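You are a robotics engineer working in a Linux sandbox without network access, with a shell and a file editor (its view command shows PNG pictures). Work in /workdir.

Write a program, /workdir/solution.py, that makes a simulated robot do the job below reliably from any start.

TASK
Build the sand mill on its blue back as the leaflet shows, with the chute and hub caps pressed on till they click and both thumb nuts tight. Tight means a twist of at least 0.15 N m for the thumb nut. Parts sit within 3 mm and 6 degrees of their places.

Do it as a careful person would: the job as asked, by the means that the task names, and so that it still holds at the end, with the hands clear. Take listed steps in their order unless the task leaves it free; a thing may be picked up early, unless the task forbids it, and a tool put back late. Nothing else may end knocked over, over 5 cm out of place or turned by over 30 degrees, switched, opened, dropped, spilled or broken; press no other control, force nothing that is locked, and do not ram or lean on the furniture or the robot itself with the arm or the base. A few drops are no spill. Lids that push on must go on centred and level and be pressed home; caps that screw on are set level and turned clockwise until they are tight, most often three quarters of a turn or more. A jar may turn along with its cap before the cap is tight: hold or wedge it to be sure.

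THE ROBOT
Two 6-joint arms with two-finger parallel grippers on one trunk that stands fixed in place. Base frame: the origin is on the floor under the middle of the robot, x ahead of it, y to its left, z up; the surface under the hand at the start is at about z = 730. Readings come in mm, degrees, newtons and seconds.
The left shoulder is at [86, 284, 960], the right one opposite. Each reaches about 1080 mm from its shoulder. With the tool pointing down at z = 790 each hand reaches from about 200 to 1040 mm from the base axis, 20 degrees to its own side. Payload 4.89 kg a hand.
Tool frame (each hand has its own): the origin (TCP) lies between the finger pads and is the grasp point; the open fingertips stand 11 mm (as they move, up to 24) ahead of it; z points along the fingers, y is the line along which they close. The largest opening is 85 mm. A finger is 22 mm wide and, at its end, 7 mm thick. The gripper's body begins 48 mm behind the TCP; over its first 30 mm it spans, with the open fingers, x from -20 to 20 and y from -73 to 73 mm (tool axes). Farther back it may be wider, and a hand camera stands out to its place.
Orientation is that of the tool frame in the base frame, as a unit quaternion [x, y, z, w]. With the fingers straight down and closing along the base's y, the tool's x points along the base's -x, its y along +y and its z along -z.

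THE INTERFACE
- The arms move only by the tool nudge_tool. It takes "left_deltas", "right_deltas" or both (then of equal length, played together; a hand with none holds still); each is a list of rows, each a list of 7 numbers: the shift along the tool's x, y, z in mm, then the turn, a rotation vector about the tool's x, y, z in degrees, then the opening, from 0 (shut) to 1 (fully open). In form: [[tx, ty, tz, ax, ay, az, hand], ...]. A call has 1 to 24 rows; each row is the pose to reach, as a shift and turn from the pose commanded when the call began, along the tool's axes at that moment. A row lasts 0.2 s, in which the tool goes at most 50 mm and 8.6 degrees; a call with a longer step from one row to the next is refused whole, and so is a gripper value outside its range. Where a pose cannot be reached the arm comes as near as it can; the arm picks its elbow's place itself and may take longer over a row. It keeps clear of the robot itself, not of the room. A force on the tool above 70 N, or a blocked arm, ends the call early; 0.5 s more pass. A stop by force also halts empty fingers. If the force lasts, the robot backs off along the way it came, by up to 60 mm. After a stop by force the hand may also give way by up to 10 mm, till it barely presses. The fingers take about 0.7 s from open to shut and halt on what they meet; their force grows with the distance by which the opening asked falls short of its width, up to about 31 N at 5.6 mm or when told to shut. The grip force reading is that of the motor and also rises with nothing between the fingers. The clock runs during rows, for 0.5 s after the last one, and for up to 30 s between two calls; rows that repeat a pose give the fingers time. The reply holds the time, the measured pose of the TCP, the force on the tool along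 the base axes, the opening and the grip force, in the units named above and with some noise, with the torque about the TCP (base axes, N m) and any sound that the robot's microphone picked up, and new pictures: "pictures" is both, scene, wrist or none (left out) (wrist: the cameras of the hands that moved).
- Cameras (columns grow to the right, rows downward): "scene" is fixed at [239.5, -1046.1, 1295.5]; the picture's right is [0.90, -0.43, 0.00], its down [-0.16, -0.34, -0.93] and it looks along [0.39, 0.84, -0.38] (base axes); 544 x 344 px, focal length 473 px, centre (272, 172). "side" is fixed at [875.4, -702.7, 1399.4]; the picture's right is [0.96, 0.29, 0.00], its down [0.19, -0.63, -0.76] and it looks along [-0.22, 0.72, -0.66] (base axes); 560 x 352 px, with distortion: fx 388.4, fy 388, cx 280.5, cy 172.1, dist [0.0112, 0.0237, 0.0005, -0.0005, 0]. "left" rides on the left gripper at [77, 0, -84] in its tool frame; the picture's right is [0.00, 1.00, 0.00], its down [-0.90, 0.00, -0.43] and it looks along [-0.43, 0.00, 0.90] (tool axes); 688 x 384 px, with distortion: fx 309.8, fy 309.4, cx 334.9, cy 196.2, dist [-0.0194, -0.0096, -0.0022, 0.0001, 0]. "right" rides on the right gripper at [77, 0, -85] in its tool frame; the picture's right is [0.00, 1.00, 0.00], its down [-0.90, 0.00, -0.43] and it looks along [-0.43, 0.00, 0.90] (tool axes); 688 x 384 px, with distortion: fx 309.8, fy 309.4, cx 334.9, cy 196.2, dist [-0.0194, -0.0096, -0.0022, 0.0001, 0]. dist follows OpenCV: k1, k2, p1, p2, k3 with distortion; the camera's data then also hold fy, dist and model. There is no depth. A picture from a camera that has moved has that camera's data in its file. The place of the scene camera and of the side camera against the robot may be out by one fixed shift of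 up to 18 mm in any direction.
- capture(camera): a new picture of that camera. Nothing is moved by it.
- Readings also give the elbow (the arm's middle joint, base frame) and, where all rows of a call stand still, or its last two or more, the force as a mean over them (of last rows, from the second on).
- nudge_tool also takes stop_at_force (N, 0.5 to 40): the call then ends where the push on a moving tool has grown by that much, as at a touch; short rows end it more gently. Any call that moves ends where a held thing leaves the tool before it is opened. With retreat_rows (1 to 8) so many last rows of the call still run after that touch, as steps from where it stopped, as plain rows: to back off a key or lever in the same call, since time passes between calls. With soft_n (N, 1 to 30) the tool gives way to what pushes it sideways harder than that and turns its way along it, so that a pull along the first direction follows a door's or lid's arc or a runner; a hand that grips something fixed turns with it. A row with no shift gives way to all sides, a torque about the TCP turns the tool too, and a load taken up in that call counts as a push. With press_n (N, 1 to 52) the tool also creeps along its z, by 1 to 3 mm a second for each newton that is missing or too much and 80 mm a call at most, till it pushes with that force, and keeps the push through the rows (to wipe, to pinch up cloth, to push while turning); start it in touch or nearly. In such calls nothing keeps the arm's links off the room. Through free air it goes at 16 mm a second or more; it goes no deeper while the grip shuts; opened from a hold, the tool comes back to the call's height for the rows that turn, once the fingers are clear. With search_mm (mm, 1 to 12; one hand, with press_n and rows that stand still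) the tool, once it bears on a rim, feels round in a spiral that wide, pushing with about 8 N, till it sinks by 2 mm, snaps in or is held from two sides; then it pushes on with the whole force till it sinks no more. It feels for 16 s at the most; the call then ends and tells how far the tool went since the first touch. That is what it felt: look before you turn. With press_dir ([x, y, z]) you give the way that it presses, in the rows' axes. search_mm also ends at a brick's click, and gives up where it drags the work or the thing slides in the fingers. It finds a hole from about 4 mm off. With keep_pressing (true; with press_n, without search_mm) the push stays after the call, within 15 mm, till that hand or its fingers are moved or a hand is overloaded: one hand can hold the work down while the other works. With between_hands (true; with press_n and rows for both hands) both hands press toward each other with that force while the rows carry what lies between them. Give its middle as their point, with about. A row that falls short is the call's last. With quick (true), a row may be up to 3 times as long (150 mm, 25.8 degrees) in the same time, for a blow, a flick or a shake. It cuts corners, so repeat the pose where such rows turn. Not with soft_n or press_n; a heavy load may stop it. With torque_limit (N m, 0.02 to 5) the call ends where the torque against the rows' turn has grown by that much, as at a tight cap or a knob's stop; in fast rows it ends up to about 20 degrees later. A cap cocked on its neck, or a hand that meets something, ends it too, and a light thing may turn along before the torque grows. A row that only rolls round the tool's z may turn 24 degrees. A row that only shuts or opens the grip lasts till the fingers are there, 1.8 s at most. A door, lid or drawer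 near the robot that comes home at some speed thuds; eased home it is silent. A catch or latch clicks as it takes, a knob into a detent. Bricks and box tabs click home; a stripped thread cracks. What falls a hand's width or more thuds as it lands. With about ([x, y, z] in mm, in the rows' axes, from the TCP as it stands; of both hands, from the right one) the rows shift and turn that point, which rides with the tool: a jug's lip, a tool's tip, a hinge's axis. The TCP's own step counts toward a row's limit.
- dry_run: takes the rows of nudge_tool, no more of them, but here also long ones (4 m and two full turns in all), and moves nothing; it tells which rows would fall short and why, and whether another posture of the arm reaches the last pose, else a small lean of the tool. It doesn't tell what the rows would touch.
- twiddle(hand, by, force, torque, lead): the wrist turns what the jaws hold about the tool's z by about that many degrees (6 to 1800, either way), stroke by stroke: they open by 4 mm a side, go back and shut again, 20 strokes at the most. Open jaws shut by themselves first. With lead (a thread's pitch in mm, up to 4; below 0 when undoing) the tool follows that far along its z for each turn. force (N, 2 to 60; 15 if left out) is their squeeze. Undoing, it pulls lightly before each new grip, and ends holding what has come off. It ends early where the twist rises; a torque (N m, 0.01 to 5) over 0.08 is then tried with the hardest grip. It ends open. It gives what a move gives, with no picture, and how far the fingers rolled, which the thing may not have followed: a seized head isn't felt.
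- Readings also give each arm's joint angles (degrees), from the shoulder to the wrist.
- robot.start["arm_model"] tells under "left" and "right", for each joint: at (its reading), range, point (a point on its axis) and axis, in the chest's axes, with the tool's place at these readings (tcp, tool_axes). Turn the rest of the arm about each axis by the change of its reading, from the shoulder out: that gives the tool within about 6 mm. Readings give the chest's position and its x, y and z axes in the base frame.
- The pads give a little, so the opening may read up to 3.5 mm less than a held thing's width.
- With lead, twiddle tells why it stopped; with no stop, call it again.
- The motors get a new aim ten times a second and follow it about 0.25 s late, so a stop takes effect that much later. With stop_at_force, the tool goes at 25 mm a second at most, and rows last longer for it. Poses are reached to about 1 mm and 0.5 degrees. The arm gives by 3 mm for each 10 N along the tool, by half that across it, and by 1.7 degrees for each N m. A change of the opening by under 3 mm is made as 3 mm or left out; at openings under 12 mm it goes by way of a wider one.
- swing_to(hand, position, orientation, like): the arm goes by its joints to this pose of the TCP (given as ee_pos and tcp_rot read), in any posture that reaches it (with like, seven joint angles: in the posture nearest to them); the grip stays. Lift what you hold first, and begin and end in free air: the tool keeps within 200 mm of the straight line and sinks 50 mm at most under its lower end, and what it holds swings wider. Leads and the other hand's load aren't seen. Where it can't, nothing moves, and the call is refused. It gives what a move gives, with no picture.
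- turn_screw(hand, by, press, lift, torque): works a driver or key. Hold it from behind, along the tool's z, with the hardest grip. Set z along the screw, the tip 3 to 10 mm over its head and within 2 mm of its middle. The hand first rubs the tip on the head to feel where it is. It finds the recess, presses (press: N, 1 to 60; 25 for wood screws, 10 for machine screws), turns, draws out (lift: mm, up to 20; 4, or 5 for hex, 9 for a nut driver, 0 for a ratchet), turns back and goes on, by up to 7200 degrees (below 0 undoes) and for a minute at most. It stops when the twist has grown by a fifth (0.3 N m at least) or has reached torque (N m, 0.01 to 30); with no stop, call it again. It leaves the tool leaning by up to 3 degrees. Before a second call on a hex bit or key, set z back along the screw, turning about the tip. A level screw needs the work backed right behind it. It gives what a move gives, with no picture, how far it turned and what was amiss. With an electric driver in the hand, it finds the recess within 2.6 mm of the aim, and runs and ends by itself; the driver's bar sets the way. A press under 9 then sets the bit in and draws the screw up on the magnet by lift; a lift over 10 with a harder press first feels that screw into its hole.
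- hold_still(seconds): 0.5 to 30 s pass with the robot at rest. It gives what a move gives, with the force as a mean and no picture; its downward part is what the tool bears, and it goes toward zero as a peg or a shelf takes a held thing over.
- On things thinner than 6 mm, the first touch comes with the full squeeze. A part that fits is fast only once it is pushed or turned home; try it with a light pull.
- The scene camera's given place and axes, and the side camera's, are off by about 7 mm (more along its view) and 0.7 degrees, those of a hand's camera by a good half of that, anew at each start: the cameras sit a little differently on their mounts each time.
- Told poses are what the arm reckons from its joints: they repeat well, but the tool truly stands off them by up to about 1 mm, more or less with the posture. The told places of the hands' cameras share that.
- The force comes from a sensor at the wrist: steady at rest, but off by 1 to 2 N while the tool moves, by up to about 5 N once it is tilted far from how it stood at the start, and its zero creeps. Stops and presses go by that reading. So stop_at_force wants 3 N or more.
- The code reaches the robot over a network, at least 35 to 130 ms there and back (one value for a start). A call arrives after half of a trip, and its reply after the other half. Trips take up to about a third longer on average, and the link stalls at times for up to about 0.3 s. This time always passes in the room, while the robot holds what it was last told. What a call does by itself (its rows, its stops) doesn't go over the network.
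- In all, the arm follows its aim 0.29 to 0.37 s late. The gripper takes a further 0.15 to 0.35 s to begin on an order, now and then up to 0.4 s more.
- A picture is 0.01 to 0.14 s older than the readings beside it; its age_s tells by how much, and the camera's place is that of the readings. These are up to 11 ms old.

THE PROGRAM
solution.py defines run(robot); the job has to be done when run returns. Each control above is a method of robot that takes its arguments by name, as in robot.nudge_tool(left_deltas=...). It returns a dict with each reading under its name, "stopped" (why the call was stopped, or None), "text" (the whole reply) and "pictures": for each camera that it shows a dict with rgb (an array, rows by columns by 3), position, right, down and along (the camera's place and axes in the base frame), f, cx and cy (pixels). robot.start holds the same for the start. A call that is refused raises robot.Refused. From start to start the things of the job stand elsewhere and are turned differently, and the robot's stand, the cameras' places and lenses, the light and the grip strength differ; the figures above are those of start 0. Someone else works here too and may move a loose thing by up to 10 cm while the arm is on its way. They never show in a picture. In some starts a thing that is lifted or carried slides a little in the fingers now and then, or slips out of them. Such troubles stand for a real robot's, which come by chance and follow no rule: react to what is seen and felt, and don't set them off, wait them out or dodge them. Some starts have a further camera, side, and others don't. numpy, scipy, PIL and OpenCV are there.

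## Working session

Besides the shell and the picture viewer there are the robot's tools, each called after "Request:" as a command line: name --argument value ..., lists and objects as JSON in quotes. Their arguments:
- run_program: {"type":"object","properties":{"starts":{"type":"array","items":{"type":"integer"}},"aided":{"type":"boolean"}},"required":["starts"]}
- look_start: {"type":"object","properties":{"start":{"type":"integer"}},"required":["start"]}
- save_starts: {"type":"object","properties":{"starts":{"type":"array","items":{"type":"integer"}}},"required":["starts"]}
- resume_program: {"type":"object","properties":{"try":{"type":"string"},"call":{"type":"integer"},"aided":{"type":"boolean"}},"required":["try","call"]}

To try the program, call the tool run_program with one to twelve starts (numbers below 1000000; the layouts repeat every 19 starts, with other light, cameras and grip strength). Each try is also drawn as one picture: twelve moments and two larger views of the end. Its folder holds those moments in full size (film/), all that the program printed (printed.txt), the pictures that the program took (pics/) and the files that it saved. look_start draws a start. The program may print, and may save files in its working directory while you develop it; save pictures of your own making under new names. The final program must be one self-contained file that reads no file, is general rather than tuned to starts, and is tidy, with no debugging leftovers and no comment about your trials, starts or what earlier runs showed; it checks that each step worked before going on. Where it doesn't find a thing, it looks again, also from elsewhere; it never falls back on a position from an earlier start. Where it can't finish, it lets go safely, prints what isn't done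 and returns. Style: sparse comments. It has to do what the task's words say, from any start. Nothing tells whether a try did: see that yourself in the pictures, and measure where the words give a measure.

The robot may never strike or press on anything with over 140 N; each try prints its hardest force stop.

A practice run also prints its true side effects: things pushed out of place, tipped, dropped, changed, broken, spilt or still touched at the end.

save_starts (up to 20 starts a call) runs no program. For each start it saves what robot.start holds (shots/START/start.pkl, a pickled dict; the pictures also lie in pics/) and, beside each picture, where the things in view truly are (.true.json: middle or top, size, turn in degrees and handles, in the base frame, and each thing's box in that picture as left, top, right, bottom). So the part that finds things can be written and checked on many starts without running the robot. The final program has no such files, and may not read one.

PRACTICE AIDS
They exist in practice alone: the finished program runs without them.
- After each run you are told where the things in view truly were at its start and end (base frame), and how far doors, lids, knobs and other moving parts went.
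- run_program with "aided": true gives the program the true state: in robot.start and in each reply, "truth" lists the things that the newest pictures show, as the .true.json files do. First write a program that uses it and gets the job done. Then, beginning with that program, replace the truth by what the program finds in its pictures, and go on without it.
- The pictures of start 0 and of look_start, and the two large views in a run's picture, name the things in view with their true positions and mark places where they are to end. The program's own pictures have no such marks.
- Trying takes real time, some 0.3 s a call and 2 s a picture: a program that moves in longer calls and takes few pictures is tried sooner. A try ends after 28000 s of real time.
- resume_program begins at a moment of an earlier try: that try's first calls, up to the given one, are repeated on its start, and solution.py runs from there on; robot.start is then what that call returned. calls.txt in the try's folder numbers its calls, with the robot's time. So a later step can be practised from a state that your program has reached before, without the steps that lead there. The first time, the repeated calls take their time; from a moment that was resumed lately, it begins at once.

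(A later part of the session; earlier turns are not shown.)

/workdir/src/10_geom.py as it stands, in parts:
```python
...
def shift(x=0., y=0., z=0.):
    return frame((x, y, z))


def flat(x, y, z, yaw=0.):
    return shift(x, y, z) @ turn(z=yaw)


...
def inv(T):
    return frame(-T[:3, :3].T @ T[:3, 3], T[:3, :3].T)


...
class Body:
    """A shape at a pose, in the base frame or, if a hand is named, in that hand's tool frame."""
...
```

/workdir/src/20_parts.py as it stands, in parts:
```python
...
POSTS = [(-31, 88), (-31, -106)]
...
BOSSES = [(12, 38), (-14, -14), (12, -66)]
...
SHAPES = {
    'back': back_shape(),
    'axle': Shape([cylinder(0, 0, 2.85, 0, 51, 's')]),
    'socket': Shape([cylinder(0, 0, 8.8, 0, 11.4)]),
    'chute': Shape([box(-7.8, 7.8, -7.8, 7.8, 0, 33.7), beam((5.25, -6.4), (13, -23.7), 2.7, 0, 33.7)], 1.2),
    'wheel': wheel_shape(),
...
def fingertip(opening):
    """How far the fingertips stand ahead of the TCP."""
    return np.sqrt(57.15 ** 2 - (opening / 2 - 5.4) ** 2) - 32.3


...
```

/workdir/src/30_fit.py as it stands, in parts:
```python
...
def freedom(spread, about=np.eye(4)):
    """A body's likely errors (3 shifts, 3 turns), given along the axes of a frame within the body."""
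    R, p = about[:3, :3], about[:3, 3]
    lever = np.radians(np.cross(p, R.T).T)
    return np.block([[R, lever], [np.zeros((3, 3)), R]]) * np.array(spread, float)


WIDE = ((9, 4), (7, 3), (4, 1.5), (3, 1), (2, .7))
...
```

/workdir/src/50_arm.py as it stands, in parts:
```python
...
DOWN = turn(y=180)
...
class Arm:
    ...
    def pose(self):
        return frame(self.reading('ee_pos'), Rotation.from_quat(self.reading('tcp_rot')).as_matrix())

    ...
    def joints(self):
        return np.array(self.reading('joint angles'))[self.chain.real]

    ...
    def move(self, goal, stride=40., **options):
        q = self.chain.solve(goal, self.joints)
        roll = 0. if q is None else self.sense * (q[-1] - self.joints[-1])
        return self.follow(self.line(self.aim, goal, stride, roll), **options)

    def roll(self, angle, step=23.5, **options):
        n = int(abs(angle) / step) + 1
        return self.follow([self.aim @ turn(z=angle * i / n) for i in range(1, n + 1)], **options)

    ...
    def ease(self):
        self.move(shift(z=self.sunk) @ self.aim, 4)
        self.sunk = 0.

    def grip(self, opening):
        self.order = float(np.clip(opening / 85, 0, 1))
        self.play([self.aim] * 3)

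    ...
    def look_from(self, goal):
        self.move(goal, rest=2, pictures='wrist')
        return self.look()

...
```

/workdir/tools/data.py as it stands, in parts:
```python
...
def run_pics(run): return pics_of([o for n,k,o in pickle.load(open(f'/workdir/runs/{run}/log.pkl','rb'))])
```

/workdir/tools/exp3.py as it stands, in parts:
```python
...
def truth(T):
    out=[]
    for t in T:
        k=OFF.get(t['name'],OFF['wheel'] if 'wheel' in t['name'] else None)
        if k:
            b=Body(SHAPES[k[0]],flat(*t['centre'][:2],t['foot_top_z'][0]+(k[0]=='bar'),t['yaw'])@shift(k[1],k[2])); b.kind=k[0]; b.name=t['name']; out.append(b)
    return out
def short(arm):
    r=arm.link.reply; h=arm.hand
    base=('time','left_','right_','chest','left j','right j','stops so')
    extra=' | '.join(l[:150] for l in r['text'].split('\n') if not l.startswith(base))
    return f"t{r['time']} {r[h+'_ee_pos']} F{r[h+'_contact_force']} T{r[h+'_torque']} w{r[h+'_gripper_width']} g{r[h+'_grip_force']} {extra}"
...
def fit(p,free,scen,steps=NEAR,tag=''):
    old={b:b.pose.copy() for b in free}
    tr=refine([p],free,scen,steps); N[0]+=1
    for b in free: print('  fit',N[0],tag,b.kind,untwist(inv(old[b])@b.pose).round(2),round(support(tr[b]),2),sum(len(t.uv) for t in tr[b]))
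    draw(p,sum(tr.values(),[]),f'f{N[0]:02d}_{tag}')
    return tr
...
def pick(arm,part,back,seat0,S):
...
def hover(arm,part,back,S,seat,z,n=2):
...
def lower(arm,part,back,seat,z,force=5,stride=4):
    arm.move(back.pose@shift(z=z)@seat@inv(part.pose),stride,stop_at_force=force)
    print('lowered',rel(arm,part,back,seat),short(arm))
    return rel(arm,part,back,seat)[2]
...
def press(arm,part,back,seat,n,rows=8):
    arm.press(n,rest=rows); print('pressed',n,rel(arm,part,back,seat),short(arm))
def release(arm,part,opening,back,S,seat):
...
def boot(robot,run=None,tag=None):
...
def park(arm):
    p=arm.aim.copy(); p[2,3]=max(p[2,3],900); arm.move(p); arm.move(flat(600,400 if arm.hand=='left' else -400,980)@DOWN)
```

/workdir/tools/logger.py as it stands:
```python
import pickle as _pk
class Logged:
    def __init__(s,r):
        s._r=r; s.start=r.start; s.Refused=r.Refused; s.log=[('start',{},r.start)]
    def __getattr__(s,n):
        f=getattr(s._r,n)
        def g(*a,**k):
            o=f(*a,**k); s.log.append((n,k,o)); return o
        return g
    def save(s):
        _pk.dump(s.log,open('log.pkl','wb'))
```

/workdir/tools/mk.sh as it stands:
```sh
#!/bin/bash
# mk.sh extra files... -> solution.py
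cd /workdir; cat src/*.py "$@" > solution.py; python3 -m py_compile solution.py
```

View /workdir/v/a.png

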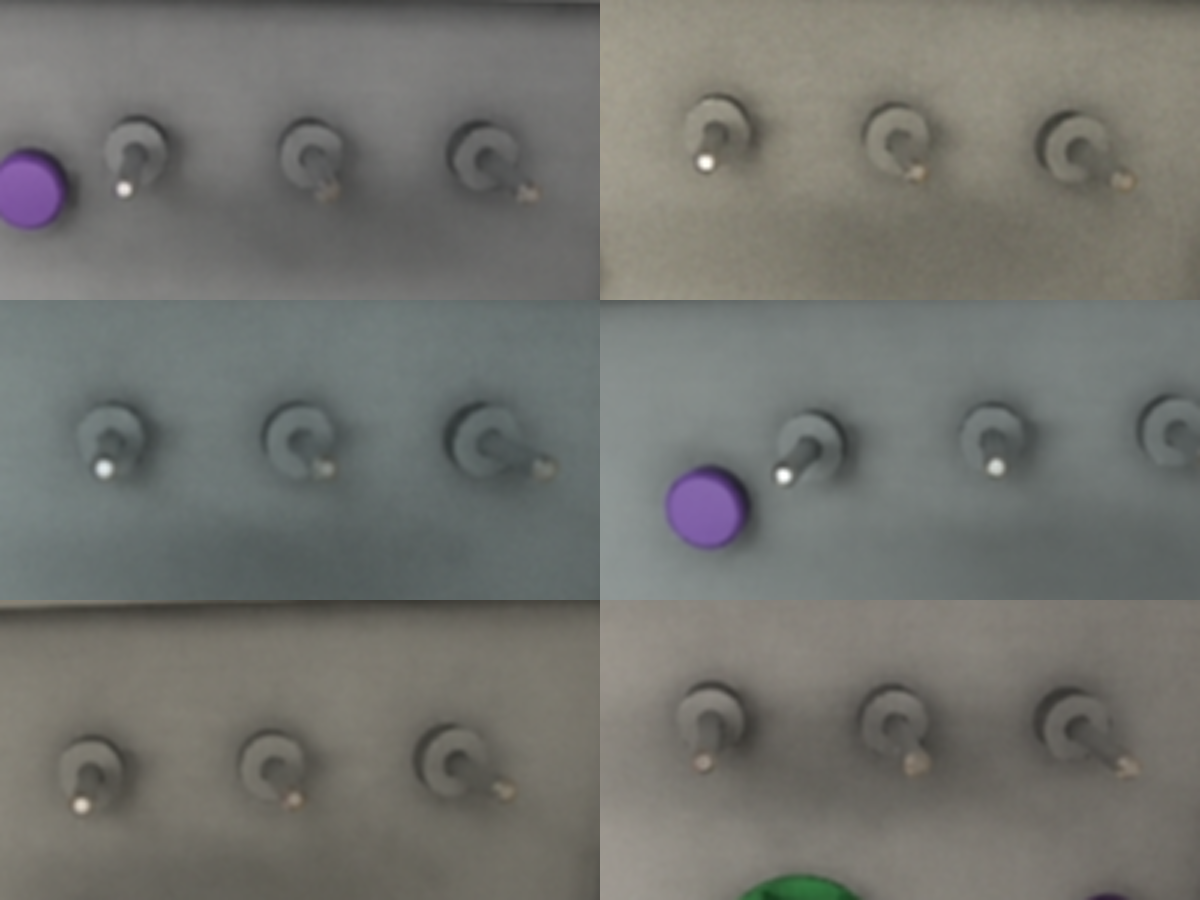

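```bash
cd /workdir && cat > tools/m6.py <<'E'
def tr(arm):
    o={t['name']:t for t in arm.link.reply['truth'] if t['name']=='sand mill back' or t['name']=='thumb nut' and t['centre'][2]>760}
    return [(k[-4:],t['centre'],t['yaw']) for k,t in o.items()]
def main(robot):
    link,L,R,S=boot(robot,'010_start2','nut'); get=lambda k:[b for b in S if b.kind==k]
    back=get('back')[0]; R.order=1
    new=flat(666,2,730,-11); D=new@inv(back.pose)
    for b in S:
        if b.pose[2,3]>734.5 or b is back: b.pose=D@b.pose
    bar=get('bar')[0]; bar.pose=back.pose@shift(z=46); nut=get('nut')[0]; nut.pose=back.pose@shift(*POSTS[0],51.5)
    for x,y in ((666,395),(669,345),(673,295)):
        b=Body(SHAPES['socket'],flat(x,y,734)); b.kind=b.name='socket'; S.append(b)
    park(R)
    for c,b in zip(get('cap')[:1],BOSSES[:1]):
        seat,o=pick(L,c,back,shift(*b,51.5),S)
        hover(L,c,back,S,seat,14); lower(L,c,back,seat,-3,4,2)
        for f in (8,14,20,28): press(L,c,back,seat,f,5); print('   mean',L.force, [l for l in link.reply['text'].split('\n') if 'heard' in l],{k:v for k,v in link.reply.items() if 'heard' in k or 'sound' in k})
        release(L,c,o,back,S,seat)
    park(L)
    for F in (0,7,10,13):
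        T=flat(*nut.pose[:2,3],730+59+fingertip(26),60)@DOWN
        R.order=40/85; R.move(shift(z=60)@T); p=R.look_from(shift(z=25)@T)
        fit(p,{back:freedom([3,3,0,0,0,3]),nut:freedom([3,3,1,0,0,0])},S,WIDE,'nut'); print(tr(R))
        T=flat(*nut.pose[:2,3],730+59+fingertip(26),60)@DOWN
        R.move(T,8,rest=3,stop_at_force=5); print('open',short(R)); R.grip(0); print('shut',short(R))
        if F: R.press(F,rest=2)
        for i in range(6):
            pic='wrist' if i%2 else 'none'
            if F: R.press(F,5,2.6,rest=2,pictures=pic)
            else: R.roll(5,2.6,rest=2,pictures=pic)
            print('F',F,round(R.joints[-1],1),short(R),tr(R) if i%2 else '')
        if F: R.ease()
        R.grip(40); print('opened',short(R)); R.move(shift(z=40)@R.aim,pictures='wrist'); print(tr(R))
        for b in truth(link.reply['truth']):
            if b.kind=='back':
                D=b.pose@inv(back.pose)
                for x in S:
                    if x.pose[2,3]>734.5 or x is back: x.pose=D@x.pose
    print(link.reply['text']); print(link.reply.keys())
E
tools/mk.sh tools/logger.py tools/exp3.py tools/m6.py
```

```text
(no output)
```

Request:
resume_program --try "010_start2" --call 235 --aided true

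```text
start 2: the program ran to its end; ended at 727 s after 77 calls; force stops 0; side effects: mill back on the floor; mill axle0 on the floor; mill wheel red on the floor; mill axle1 on the floor; mill wheel yellow on the floor; mill axle2 on the floor; picture: runs/014_start2/film.png
truly, at the start (base frame, mm): sand mill back middle [741.0, 20.0, 762.0], turned 40.0 degrees; cross bar middle [810.0, -195.0, 748.0], turned -95.0 degrees; steel axle middle [666.0, 395.0, 760.0], turned -86.0 degrees; red paddle wheel middle [847.0, 258.0, 749.0], turned -86.0 degrees; steel axle middle [669.0, 345.0, 760.0], turned -86.0 degrees; yellow paddle wheel middle [860.0, 425.0, 749.0], turned 69.0 degrees; steel axle middle [673.0, 295.0, 760.0], turned -86.0 degrees; green paddle wheel middle [758.0, 366.0, 749.0], turned 168.0 degrees; sand hopper middle [880.0, -324.0, 754.0], turned -95.0 degrees; mill foot middle [810.0, -314.0, 754.0], turned -95.0 degrees; hub cap middle [720.0, 436.0, 740.0], turned -113.0 degrees; hub cap middle [706.0, 277.0, 740.0], turned -139.0 degrees; hub cap middle [683.0, 236.0, 740.0], turned -86.0 degrees; sand chute middle [744.0, -345.0, 751.0], turned -95.0 degrees; thumb nut middle [755.0, -279.0, 741.0], turned -128.0 degrees; thumb nut middle [700.0, -330.0, 741.0], turned -95.0 degrees
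truly, at the end (base frame, mm): sand mill back middle [326.0, 160.0, 70.0], turned 96.0 degrees; cross bar middle [338.0, 139.0, 72.0], turned 94.0 degrees; steel axle middle [289.0, 162.0, 83.0], turned 2.0 degrees; red paddle wheel middle [289.0, 165.0, 80.0], turned 167.0 degrees; steel axle middle [342.0, 142.0, 64.0], turned -4.0 degrees; yellow paddle wheel middle [342.0, 155.0, 53.0], turned -143.0 degrees; steel axle middle [395.0, 176.0, 79.0], turned 9.0 degrees; green paddle wheel middle [395.0, 177.0, 78.0], turned -141.0 degrees; sand hopper middle [228.0, 154.0, 68.0], turned 96.0 degrees; mill foot middle [433.0, 179.0, 64.0], turned 95.0 degrees; hub cap middle [699.0, 366.0, 740.0], turned -80.0 degrees; hub cap middle [709.0, 296.0, 740.0], turned -134.0 degrees; hub cap middle [688.0, 256.0, 740.0], turned -83.0 degrees; sand chute middle [291.0, 148.0, 37.0], turned 94.0 degrees; thumb nut middle [243.0, 110.0, 58.0], turned -131.0 degrees; thumb nut middle [700.0, -334.0, 741.0], turned -95.0 degrees
0.36 -0.83  0.    0.    0.   -0.57] 0.71 257
  fit 8 nut nut [0.43 0.27 0.11 0.   0.   0.  ] 0.64 132
[('back', [607.0, 11.0, 762.0], -43.0), (' nut', [645.0, 96.0, 789.0], 110.0)]
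open t709.3 [644.8, 96.1, 813.5] F[0.1, -0.1, 1.5] T[0.03, 0.02, 0.0] w39.6 g0.0 
shut t711.1 [644.8, 96.0, 813.6] F[0.6, -0.2, 1.6] T[0.02, 0.0, 0.02] w26.4 g40.0 
F 13 -23.9 t714.2 [645.7, 97.2, 813.5] F[-1.1, 0.1, 12.5] T[0.11, -0.08, 0.2] w26.4 g40.1  
F 13 -18.8 t715.8 [645.9, 97.3, 813.5] F[-1.2, -0.1, 12.1] T[0.12, 0.0, 0.22] w26.4 g40.1  [('back', [595.0, 19.0, 762.0], -52.0), (' nut', [646.0, 97.0, 789.0], 100.0)]
F 13 -13.9 t717.5 [645.9, 97.5, 813.5] F[-0.1, 0.2, 12.6] T[-0.02, 0.13, 0.19] w26.4 g39.6  
F 13 -8.7 t719.1 [645.8, 97.3, 813.5] F[1.1, -0.4, 11.8] T[0.01, -0.09, 0.21] w26.4 g39.6  [('back', [583.0, 28.0, 762.0], -62.0), (' nut', [646.0, 97.0, 789.0], 90.0)]
F 13 -3.8 t720.7 [646.0, 97.3, 813.4] F[0.8, -1.0, 14.1] T[0.03, 0.0, 0.19] w26.4 g40.0  
F 13 1.1 t722.3 [645.9, 97.5, 813.4] F[0.7, 2.1, 14.2] T[0.01, 0.02, 0.19] w26.4 g39.6  [('back', [573.0, 39.0, 762.0], -71.0), (' nut', [646.0, 98.0, 789.0], 81.0)]
opened t725.6 [645.2, 95.6, 813.4] F[0.5, 0.5, 0.9] T[-0.05, 0.09, 0.0] w40.0 g0.1 
[('back', [330.0, 135.0, 71.0], 17.0)]
time: 727.0
left_ee_pos: [600.2, 399.6, 980.9]
left_tcp_rot: [0.0, 1.0, 0.001, -0.003]
left_contact_force: [0.2, -0.3, 0.0]
left_torque: [0.05, 0.03, 0.0]
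left_gripper_width: 84.8
left_grip_force: 0.0
left_joint angles: [-12.1, 8.9, 0.0, 104.6, 113.3, 90.1, -12.1]
left_elbow: [126.0, 427.1, 1380.0]
right_ee_pos: [644.9, 96.4, 853.8]
right_tcp_rot: [-0.26, 0.966, 0.0, 0.002]
right_contact_force: [-0.1, 0.2, 0.3]
right_torque: [0.0, -0.01, -0.01]
right_gripper_width: 40.0
right_grip_force: 0.0
right_joint angles: [31.6, 46.5, 0.0, 67.1, 113.8, 90.0, 1.5]
right_elbow: [319.2, -253.2, 1252.1]
right joints allow a turn about the tool's z of: [170.0, -170.0]
chest position: [-0.1, -0.2, 959.9]
chest axes: [[1.0, 0.0, 0.0], [0.0, 1.0, 0.0], [0.0, 0.0, 1.0]]
heard: thud, thud
dict_keys(['stopped', 'text', 'time', 'left_ee_pos', 'left_tcp_rot', 'left_contact_force', 'left_torque', 'left_gripper_width', 'left_grip_force', 'left_joint angles', 'left_elbow', 'right_ee_pos', 'right_tcp_rot', 'right_contact_force', 'right_torque', 'right_gripper_width', 'right_grip_force', 'right_joint angles', 'right_elbow', "right joints allow a turn about the tool's z of", 'chest position', 'chest axes', 'heard', 'truth', 'pictures'])
real 475.54455065727234
```

```bash
cd /workdir; cut -c1-215 runs/014_start2/printed.txt | head -75
```

```text
PLAN hub cap 5.4
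  fit 1 look cap [-0.13 -0.58  0.    0.    0.   -0.  ] 0.91 103
at grasp err [-0.02  0.25 -2.83 -0.22 -0.13  0.  ] t591.4 [719.5, 436.6, 764.4] F[0.3, 2.2, 1.9] T[-0.11, 0.04, 0.01] w36.8 g1.5 
gripped t597.7 [719.4, 435.9, 761.8] F[-2.3, -0.7, 0.2] T[-0.01, 0.01, -0.32] w24.4 g39.9 
lifted t600.9 [719.1, 436.3, 885.7] F[-0.6, 0.0, -0.7] T[0.01, -0.09, -0.02] w0.0 g31.7 heard: thud
  fit 2 hover back [ 0.36 -0.24  0.    0.    0.   -0.46] 1.0 211
  fit 2 hover cap [ 0.   -0.16 -0.03  0.02  0.02 -0.  ] 0.43 42
  off [-0.87 -0.71  0.37 -0.08 -0.1   0.59]
  fit 3 hover back [0.08 0.01 0.   0.   0.   0.07] 1.0 212
  fit 3 hover cap [ 0.18  0.04  0.01 -0.09 -0.1   0.01] 0.24 42
  off [ 0.29 -0.48  0.48 -0.17 -0.2   0.11]
lowered [ 0.05  0.1  -0.42 -0.17 -0.2   0.11] t611.5 [685.8, 36.9, 811.5] F[-0.4, 0.5, 1.3] T[-0.06, -0.04, 0.0] w0.0 g30.0 stopped in row 10 (left hand): the force on the tool changed by as much as was asked; the c
pressed 8 [ 0.13  0.23 -0.62 -0.05 -0.22  0.11] t613.5 [685.9, 36.9, 811.3] F[-2.2, 1.2, 6.9] T[-0.03, -0.07, -0.01] w0.0 g30.0 
   mean [-1.98  1.1   6.73] [] {}
pressed 14 [ 0.28  0.36 -0.82 -0.05 -0.22  0.11] t615.5 [686.1, 36.9, 811.1] F[-4.0, 2.2, 14.8] T[0.02, 0.04, -0.02] w0.0 g29.9 
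   mean [-3.58  1.94 12.93] [] {}
pressed 20 [ 0.84  0.51 -1.12  0.02 -0.46  0.11] t617.6 [686.5, 36.7, 810.8] F[-3.5, 2.1, 20.2] T[-0.01, 0.02, -0.02] w0.0 g29.6 
   mean [-4.15  2.26 18.89] [] {}
pressed 28 [ 1.21  0.7  -1.52  0.02 -0.46  0.11] t619.7 [686.9, 36.6, 810.4] F[-5.1, 2.8, 27.9] T[0.02, 0.07, -0.03] w0.0 g30.3 
   mean [-4.93  2.69 26.46] [] {}
eased t621.7 [686.4, 37.0, 811.6] F[0.9, -0.2, 3.0] T[-0.06, -0.1, 0.01] w0.0 g30.4 
released t623.5 [686.3, 37.0, 810.6] F[-0.5, -0.3, 0.1] T[0.07, -0.05, 0.0] w36.0 g0.2 
  fit 4 after back [ 0.56 -0.05  0.    0.    0.    0.39] 0.08 222
  fit 4 after cap [ 0.97  0.22 -0.47 -0.09  0.11  0.  ] 0.33 87
  seat [ 1.23  0.65 -0.79 -0.17 -0.22 -0.28]
  fit 5 nut back [-5.5  -1.56  0.    0.    0.   -2.03] 0.19 261
  fit 5 nut nut [ 1.19 -1.64 -0.06  0.    0.    0.  ] 0.17 131
[('back', [656.0, 4.0, 762.0], -9.0), (' nut', [638.0, 96.0, 789.0], 151.0)]
open t640.9 [653.0, 92.4, 819.5] F[0.6, 0.9, 2.3] T[-0.05, 0.03, 0.0] w40.8 g0.1 stopped in row 5 (right hand): the force on the tool changed by as much as was asked; the commanded pose now lies on the row's line, a
shut t642.9 [653.1, 92.5, 820.7] F[-0.3, 0.7, 4.6] T[-0.02, 0.0, -0.02] w0.0 g30.1 
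F 0 -24.0 t644.5 [653.7, 92.4, 820.7] F[-0.7, -0.6, 5.5] T[0.01, -0.04, 0.02] w0.0 g30.2  
F 0 -18.9 t646.0 [653.6, 92.1, 820.8] F[0.3, 0.3, 2.3] T[-0.03, 0.0, 0.01] w0.0 g26.7 stopped in row 3 (right hand): the held thing left the tool; the commanded pose is now the measured one [('back', [660.0, 1.0, 76
F 0 -14.1 t647.7 [653.6, 92.0, 820.8] F[-0.3, -0.5, 1.0] T[0.09, -0.04, -0.01] w0.0 g26.9  
F 0 -8.8 t649.3 [653.6, 92.0, 820.8] F[0.4, 0.4, 1.0] T[-0.02, 0.06, -0.01] w0.0 g27.0  [('back', [660.0, 1.0, 762.0], -10.0), (' nut', [645.0, 93.0, 789.0], 149.0)]
F 0 -4.2 t651.0 [653.5, 92.0, 820.8] F[-0.5, -0.3, 1.0] T[0.07, -0.08, -0.01] w0.0 g26.7  
F 0 0.7 t652.6 [653.5, 92.0, 820.8] F[-0.3, -0.3, 1.3] T[0.07, -0.05, -0.01] w0.0 g26.7  [('back', [660.0, 1.0, 762.0], -10.0), (' nut', [645.0, 93.0, 789.0], 149.0)]
opened t654.6 [653.5, 92.0, 820.8] F[-0.2, -0.2, 1.2] T[0.05, -0.02, -0.01] w40.0 g0.2 
[('back', [659.0, 2.0, 762.0], -10.0), (' nut', [644.0, 94.0, 789.0], 149.0)]
  fit 6 nut back [ 0.11 -3.29  0.    0.    0.   -0.11] 0.77 333
  fit 6 nut nut [-1.8   1.99 -0.01  0.    0.    0.  ] 0.56 131
[('back', [659.0, 2.0, 762.0], -10.0), (' nut', [644.0, 94.0, 789.0], 149.0)]
open t661.9 [644.7, 95.3, 813.5] F[-0.2, -0.1, 2.0] T[0.04, -0.01, 0.0] w40.0 g0.1 
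shut t663.9 [644.7, 95.3, 813.6] F[-0.1, 0.1, 2.3] T[0.03, 0.01, 0.0] w26.4 g40.0 
F 7 -24.2 t667.0 [645.3, 95.7, 813.2] F[1.0, 2.4, 6.4] T[0.09, -0.06, 0.29] w26.4 g39.3  
F 7 -19.1 t668.6 [645.1, 95.3, 813.1] F[-0.6, -0.1, 6.3] T[0.15, -0.02, 0.25] w26.4 g40.1  [('back', [654.0, 2.0, 762.0], -14.0), (' nut', [645.0, 95.0, 789.0], 145.0)]
F 7 -13.8 t670.2 [645.4, 95.5, 812.9] F[0.1, 0.6, 6.7] T[0.11, 0.0, 0.17] w26.0 g40.3  
F 7 -8.4 t671.9 [645.2, 95.3, 812.8] F[-1.2, -0.8, 7.0] T[0.05, 0.02, 0.08] w25.6 g39.4  [('back', [654.0, 2.0, 762.0], -14.0), (' nut', [645.0, 95.0, 789.0], 144.0)]
F 7 -4.0 t673.6 [645.3, 95.7, 812.7] F[-0.8, -0.6, 7.8] T[0.1, -0.07, 0.17] w25.2 g39.5  
F 7 0.7 t675.2 [645.0, 95.6, 812.6] F[0.0, 0.7, 8.7] T[0.12, 0.0, 0.34] w25.2 g39.7  [('back', [653.0, 3.0, 762.0], -15.0), (' nut', [646.0, 96.0, 789.0], 140.0)]
opened t678.3 [644.7, 95.2, 812.7] F[-0.1, -0.1, 1.0] T[0.04, -0.01, 0.0] w40.4 g0.2 
[('back', [652.0, 3.0, 762.0], -15.0), (' nut', [645.0, 96.0, 789.0], 139.0)]
  fit 7 nut back [ 0.59 -0.01  0.    0.    0.   -0.35] 0.83 319
  fit 7 nut nut [ 0.68 -4.11  0.11  0.    0.    0.  ] 0.66 130
[('back', [652.0, 3.0, 762.0], -15.0), (' nut', [645.0, 96.0, 789.0], 139.0)]
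open t685.6 [645.5, 96.4, 813.7] F[-0.1, 0.0, 2.1] T[0.02, -0.02, 0.01] w40.4 g0.1 
shut t687.6 [645.5, 96.4, 813.8] F[0.0, -0.3, 2.1] T[0.05, -0.02, 0.02] w26.0 g39.9 
F 10 -23.9 t690.7 [645.9, 96.8, 813.8] F[-0.5, 1.0, 8.4] T[-0.05, 0.06, 0.25] w26.0 g40.1  
F 10 -18.9 t692.3 [646.4, 96.7, 813.5] F[-0.5, 0.4, 8.9] T[0.04, 0.04, 0.21] w26.0 g40.4  [('back', [638.0, 3.0, 762.0], -24.0), (' nut', [646.0, 96.0, 789.0], 130.0)]
F 10 -13.9 t693.9 [646.8, 97.2, 813.7] F[0.9, -0.5, 10.1] T[0.06, 0.02, 0.22] w26.0 g39.2  
F 10 -8.6 t695.6 [646.7, 97.4, 813.7] F[-0.6, 0.1, 10.1] T[0.21, -0.05, 0.19] w26.0 g39.6  [('back', [623.0, 7.0, 762.0], -34.0), (' nut', [646.0, 97.0, 789.0], 120.0)]
F 10 -3.8 t697.2 [646.6, 97.2, 813.7] F[0.1, -0.4, 10.6] T[-0.03, 0.02, 0.18] w26.0 g40.1  
F 10 1.2 t698.9 [646.7, 97.0, 813.7] F[0.3, -0.8, 9.8] T[0.02, 0.07, 0.18] w26.0 g40.0  [('back', [608.0, 11.0, 762.0], -43.0), (' nut', [646.0, 97.0, 789.0], 110.0)]
opened t702.1 [645.6, 96.5, 814.5] F[0.3, 0.3, 0.7] T[-0.01, 0.04, -0.01] w39.6 g0.1 
[('back', [607.0, 11.0, 762.0], -43.0), (' nut', [645.0, 96.0, 789.0], 110.0)]
  fit 8 nut back [-0.36 -0.83  0.    0.    0.   -0.57] 0.71 257
  fit 8 nut nut [0.43 0.27 0.11 0.   0.   0.  ] 0.64 132
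[('back', [607.0, 11.0, 762.0], -43.0), (' nut', [645.0, 96.0, 789.0], 110.0)]
open t709.3 [644.8, 96.1, 813.5] F[0.1, -0.1, 1.5] T[0.03, 0.02, 0.0] w39.6 g0.0 
shut t711.1 [644.8, 96.0, 813.6] F[0.6, -0.2, 1.6] T[0.02, 0.0, 0.02] w26.4 g40.0 
F 13 -23.9 t714.2 [645.7, 97.2, 813.5] F[-1.1, 0.1, 12.5] T[0.11, -0.08, 0.2] w26.4 g40.1  
F 13 -18.8 t715.8 [645.9, 97.3, 813.5] F[-1.2, -0.1, 12.1] T[0.12, 0.0, 0.22] w26.4 g40.1  [('back', [595.0, 19.0, 762.0], -52.0), (' nut', [646.0, 97.0, 789.0], 100.0)]
F 13 -13.9 t717.5 [645.9, 97.5, 813.5] F[-0.1, 0.2, 12.6] T[-0.02, 0.13, 0.19] w26.4 g39.6  
F 13 -8.7 t719.1 [645.8, 97.3, 813.5] F[1.1, -0.4, 11.8] T[0.01, -0.09, 0.21] w26.4 g39.6  [('back', [583.0, 28.0, 762.0], -62.0), (' nut', [646.0, 97.0, 789.0], 90.0)]
F 13 -3.8 t720.7 [646.0, 97.3, 813.4] F[0.8, -1.0, 14.1] T[0.03, 0.0, 0.19] w26.4 g40.0  
F 13 1.1 t722.3 [645.9, 97.5, 813.4] F[0.7, 2.1, 14.2] T[0.01, 0.02, 0.19] w26.4 g39.6  [('back', [573.0, 39.0, 762.0], -71.0), (' nut', [646.0, 98.0, 789.0], 81.0)]
```

View /workdir/runs/014_start2/film.png

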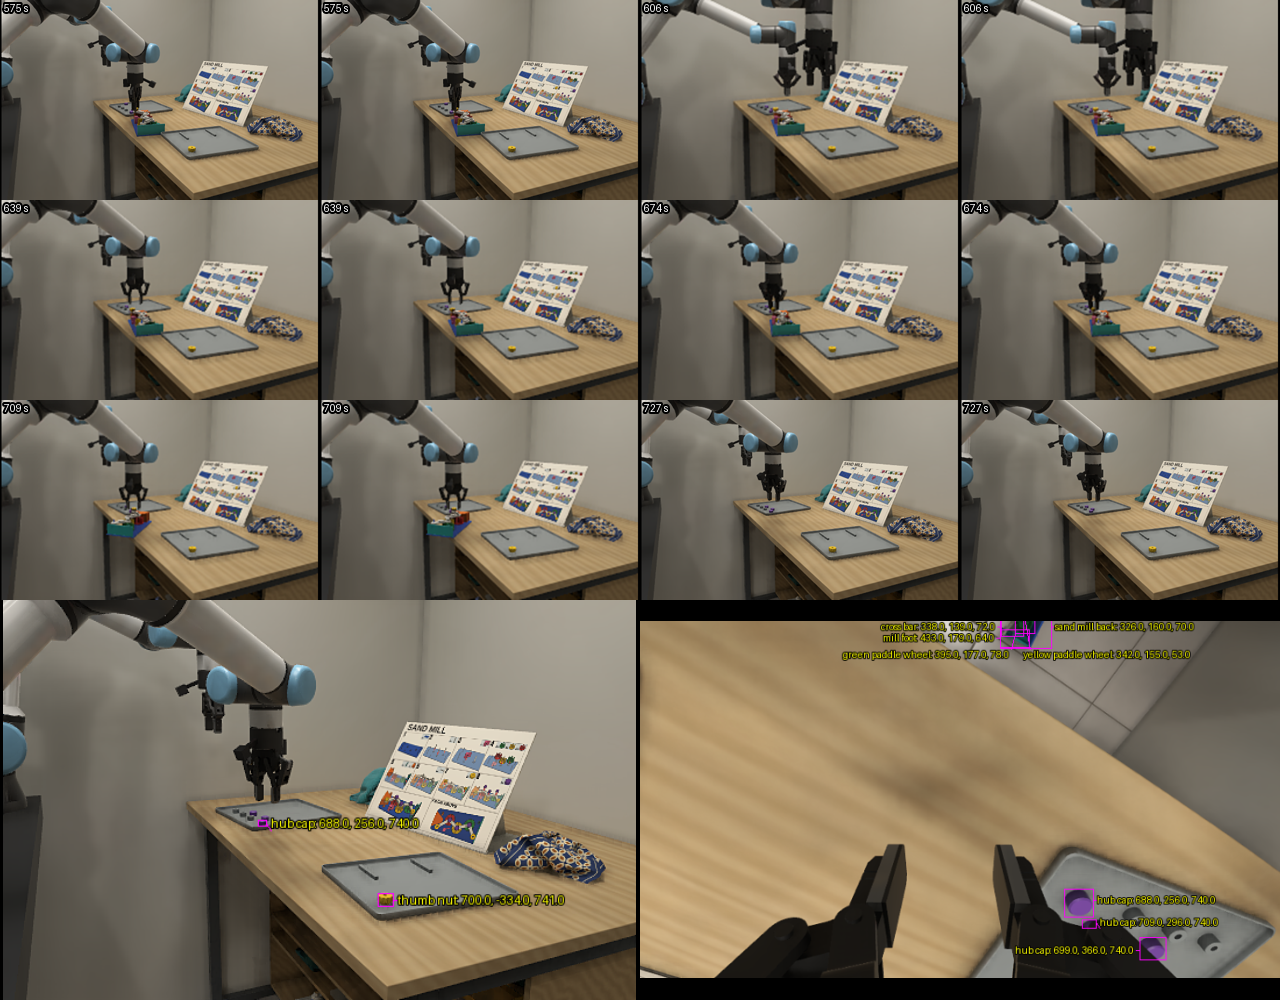

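```bash
cd /workdir
cat > /tmp/d.py <<'E'
exec(open('/workdir/tools/data.py').read())
ims=[]
for run,c,yaw in(('013_start26',(868,416),-90),('013_start26',(862,-175),-92)):
    ps=run_pics(run)[4:]; p=ps[0] if c[1]>0 else [p for p in ps if p.hand=='right'][0]
    ims.append(p)
p=run_pics('013_start19')
a=p[4+2].rgb[10:190,470:650]; b=p[4+5].rgb[0:180,500:680]; c=p[4+4].rgb[200:380,430:610]; d=p[4+10].rgb[200:380,0:180]
cv2.imwrite('/workdir/v/a.png',cv2.resize(np.vstack([np.hstack([a,b]),np.hstack([c,d])]),None,fx=3,fy=3,interpolation=cv2.INTER_CUBIC)[...,::-1])
E
python3 /tmp/d.py
```

```text
(no output)
```

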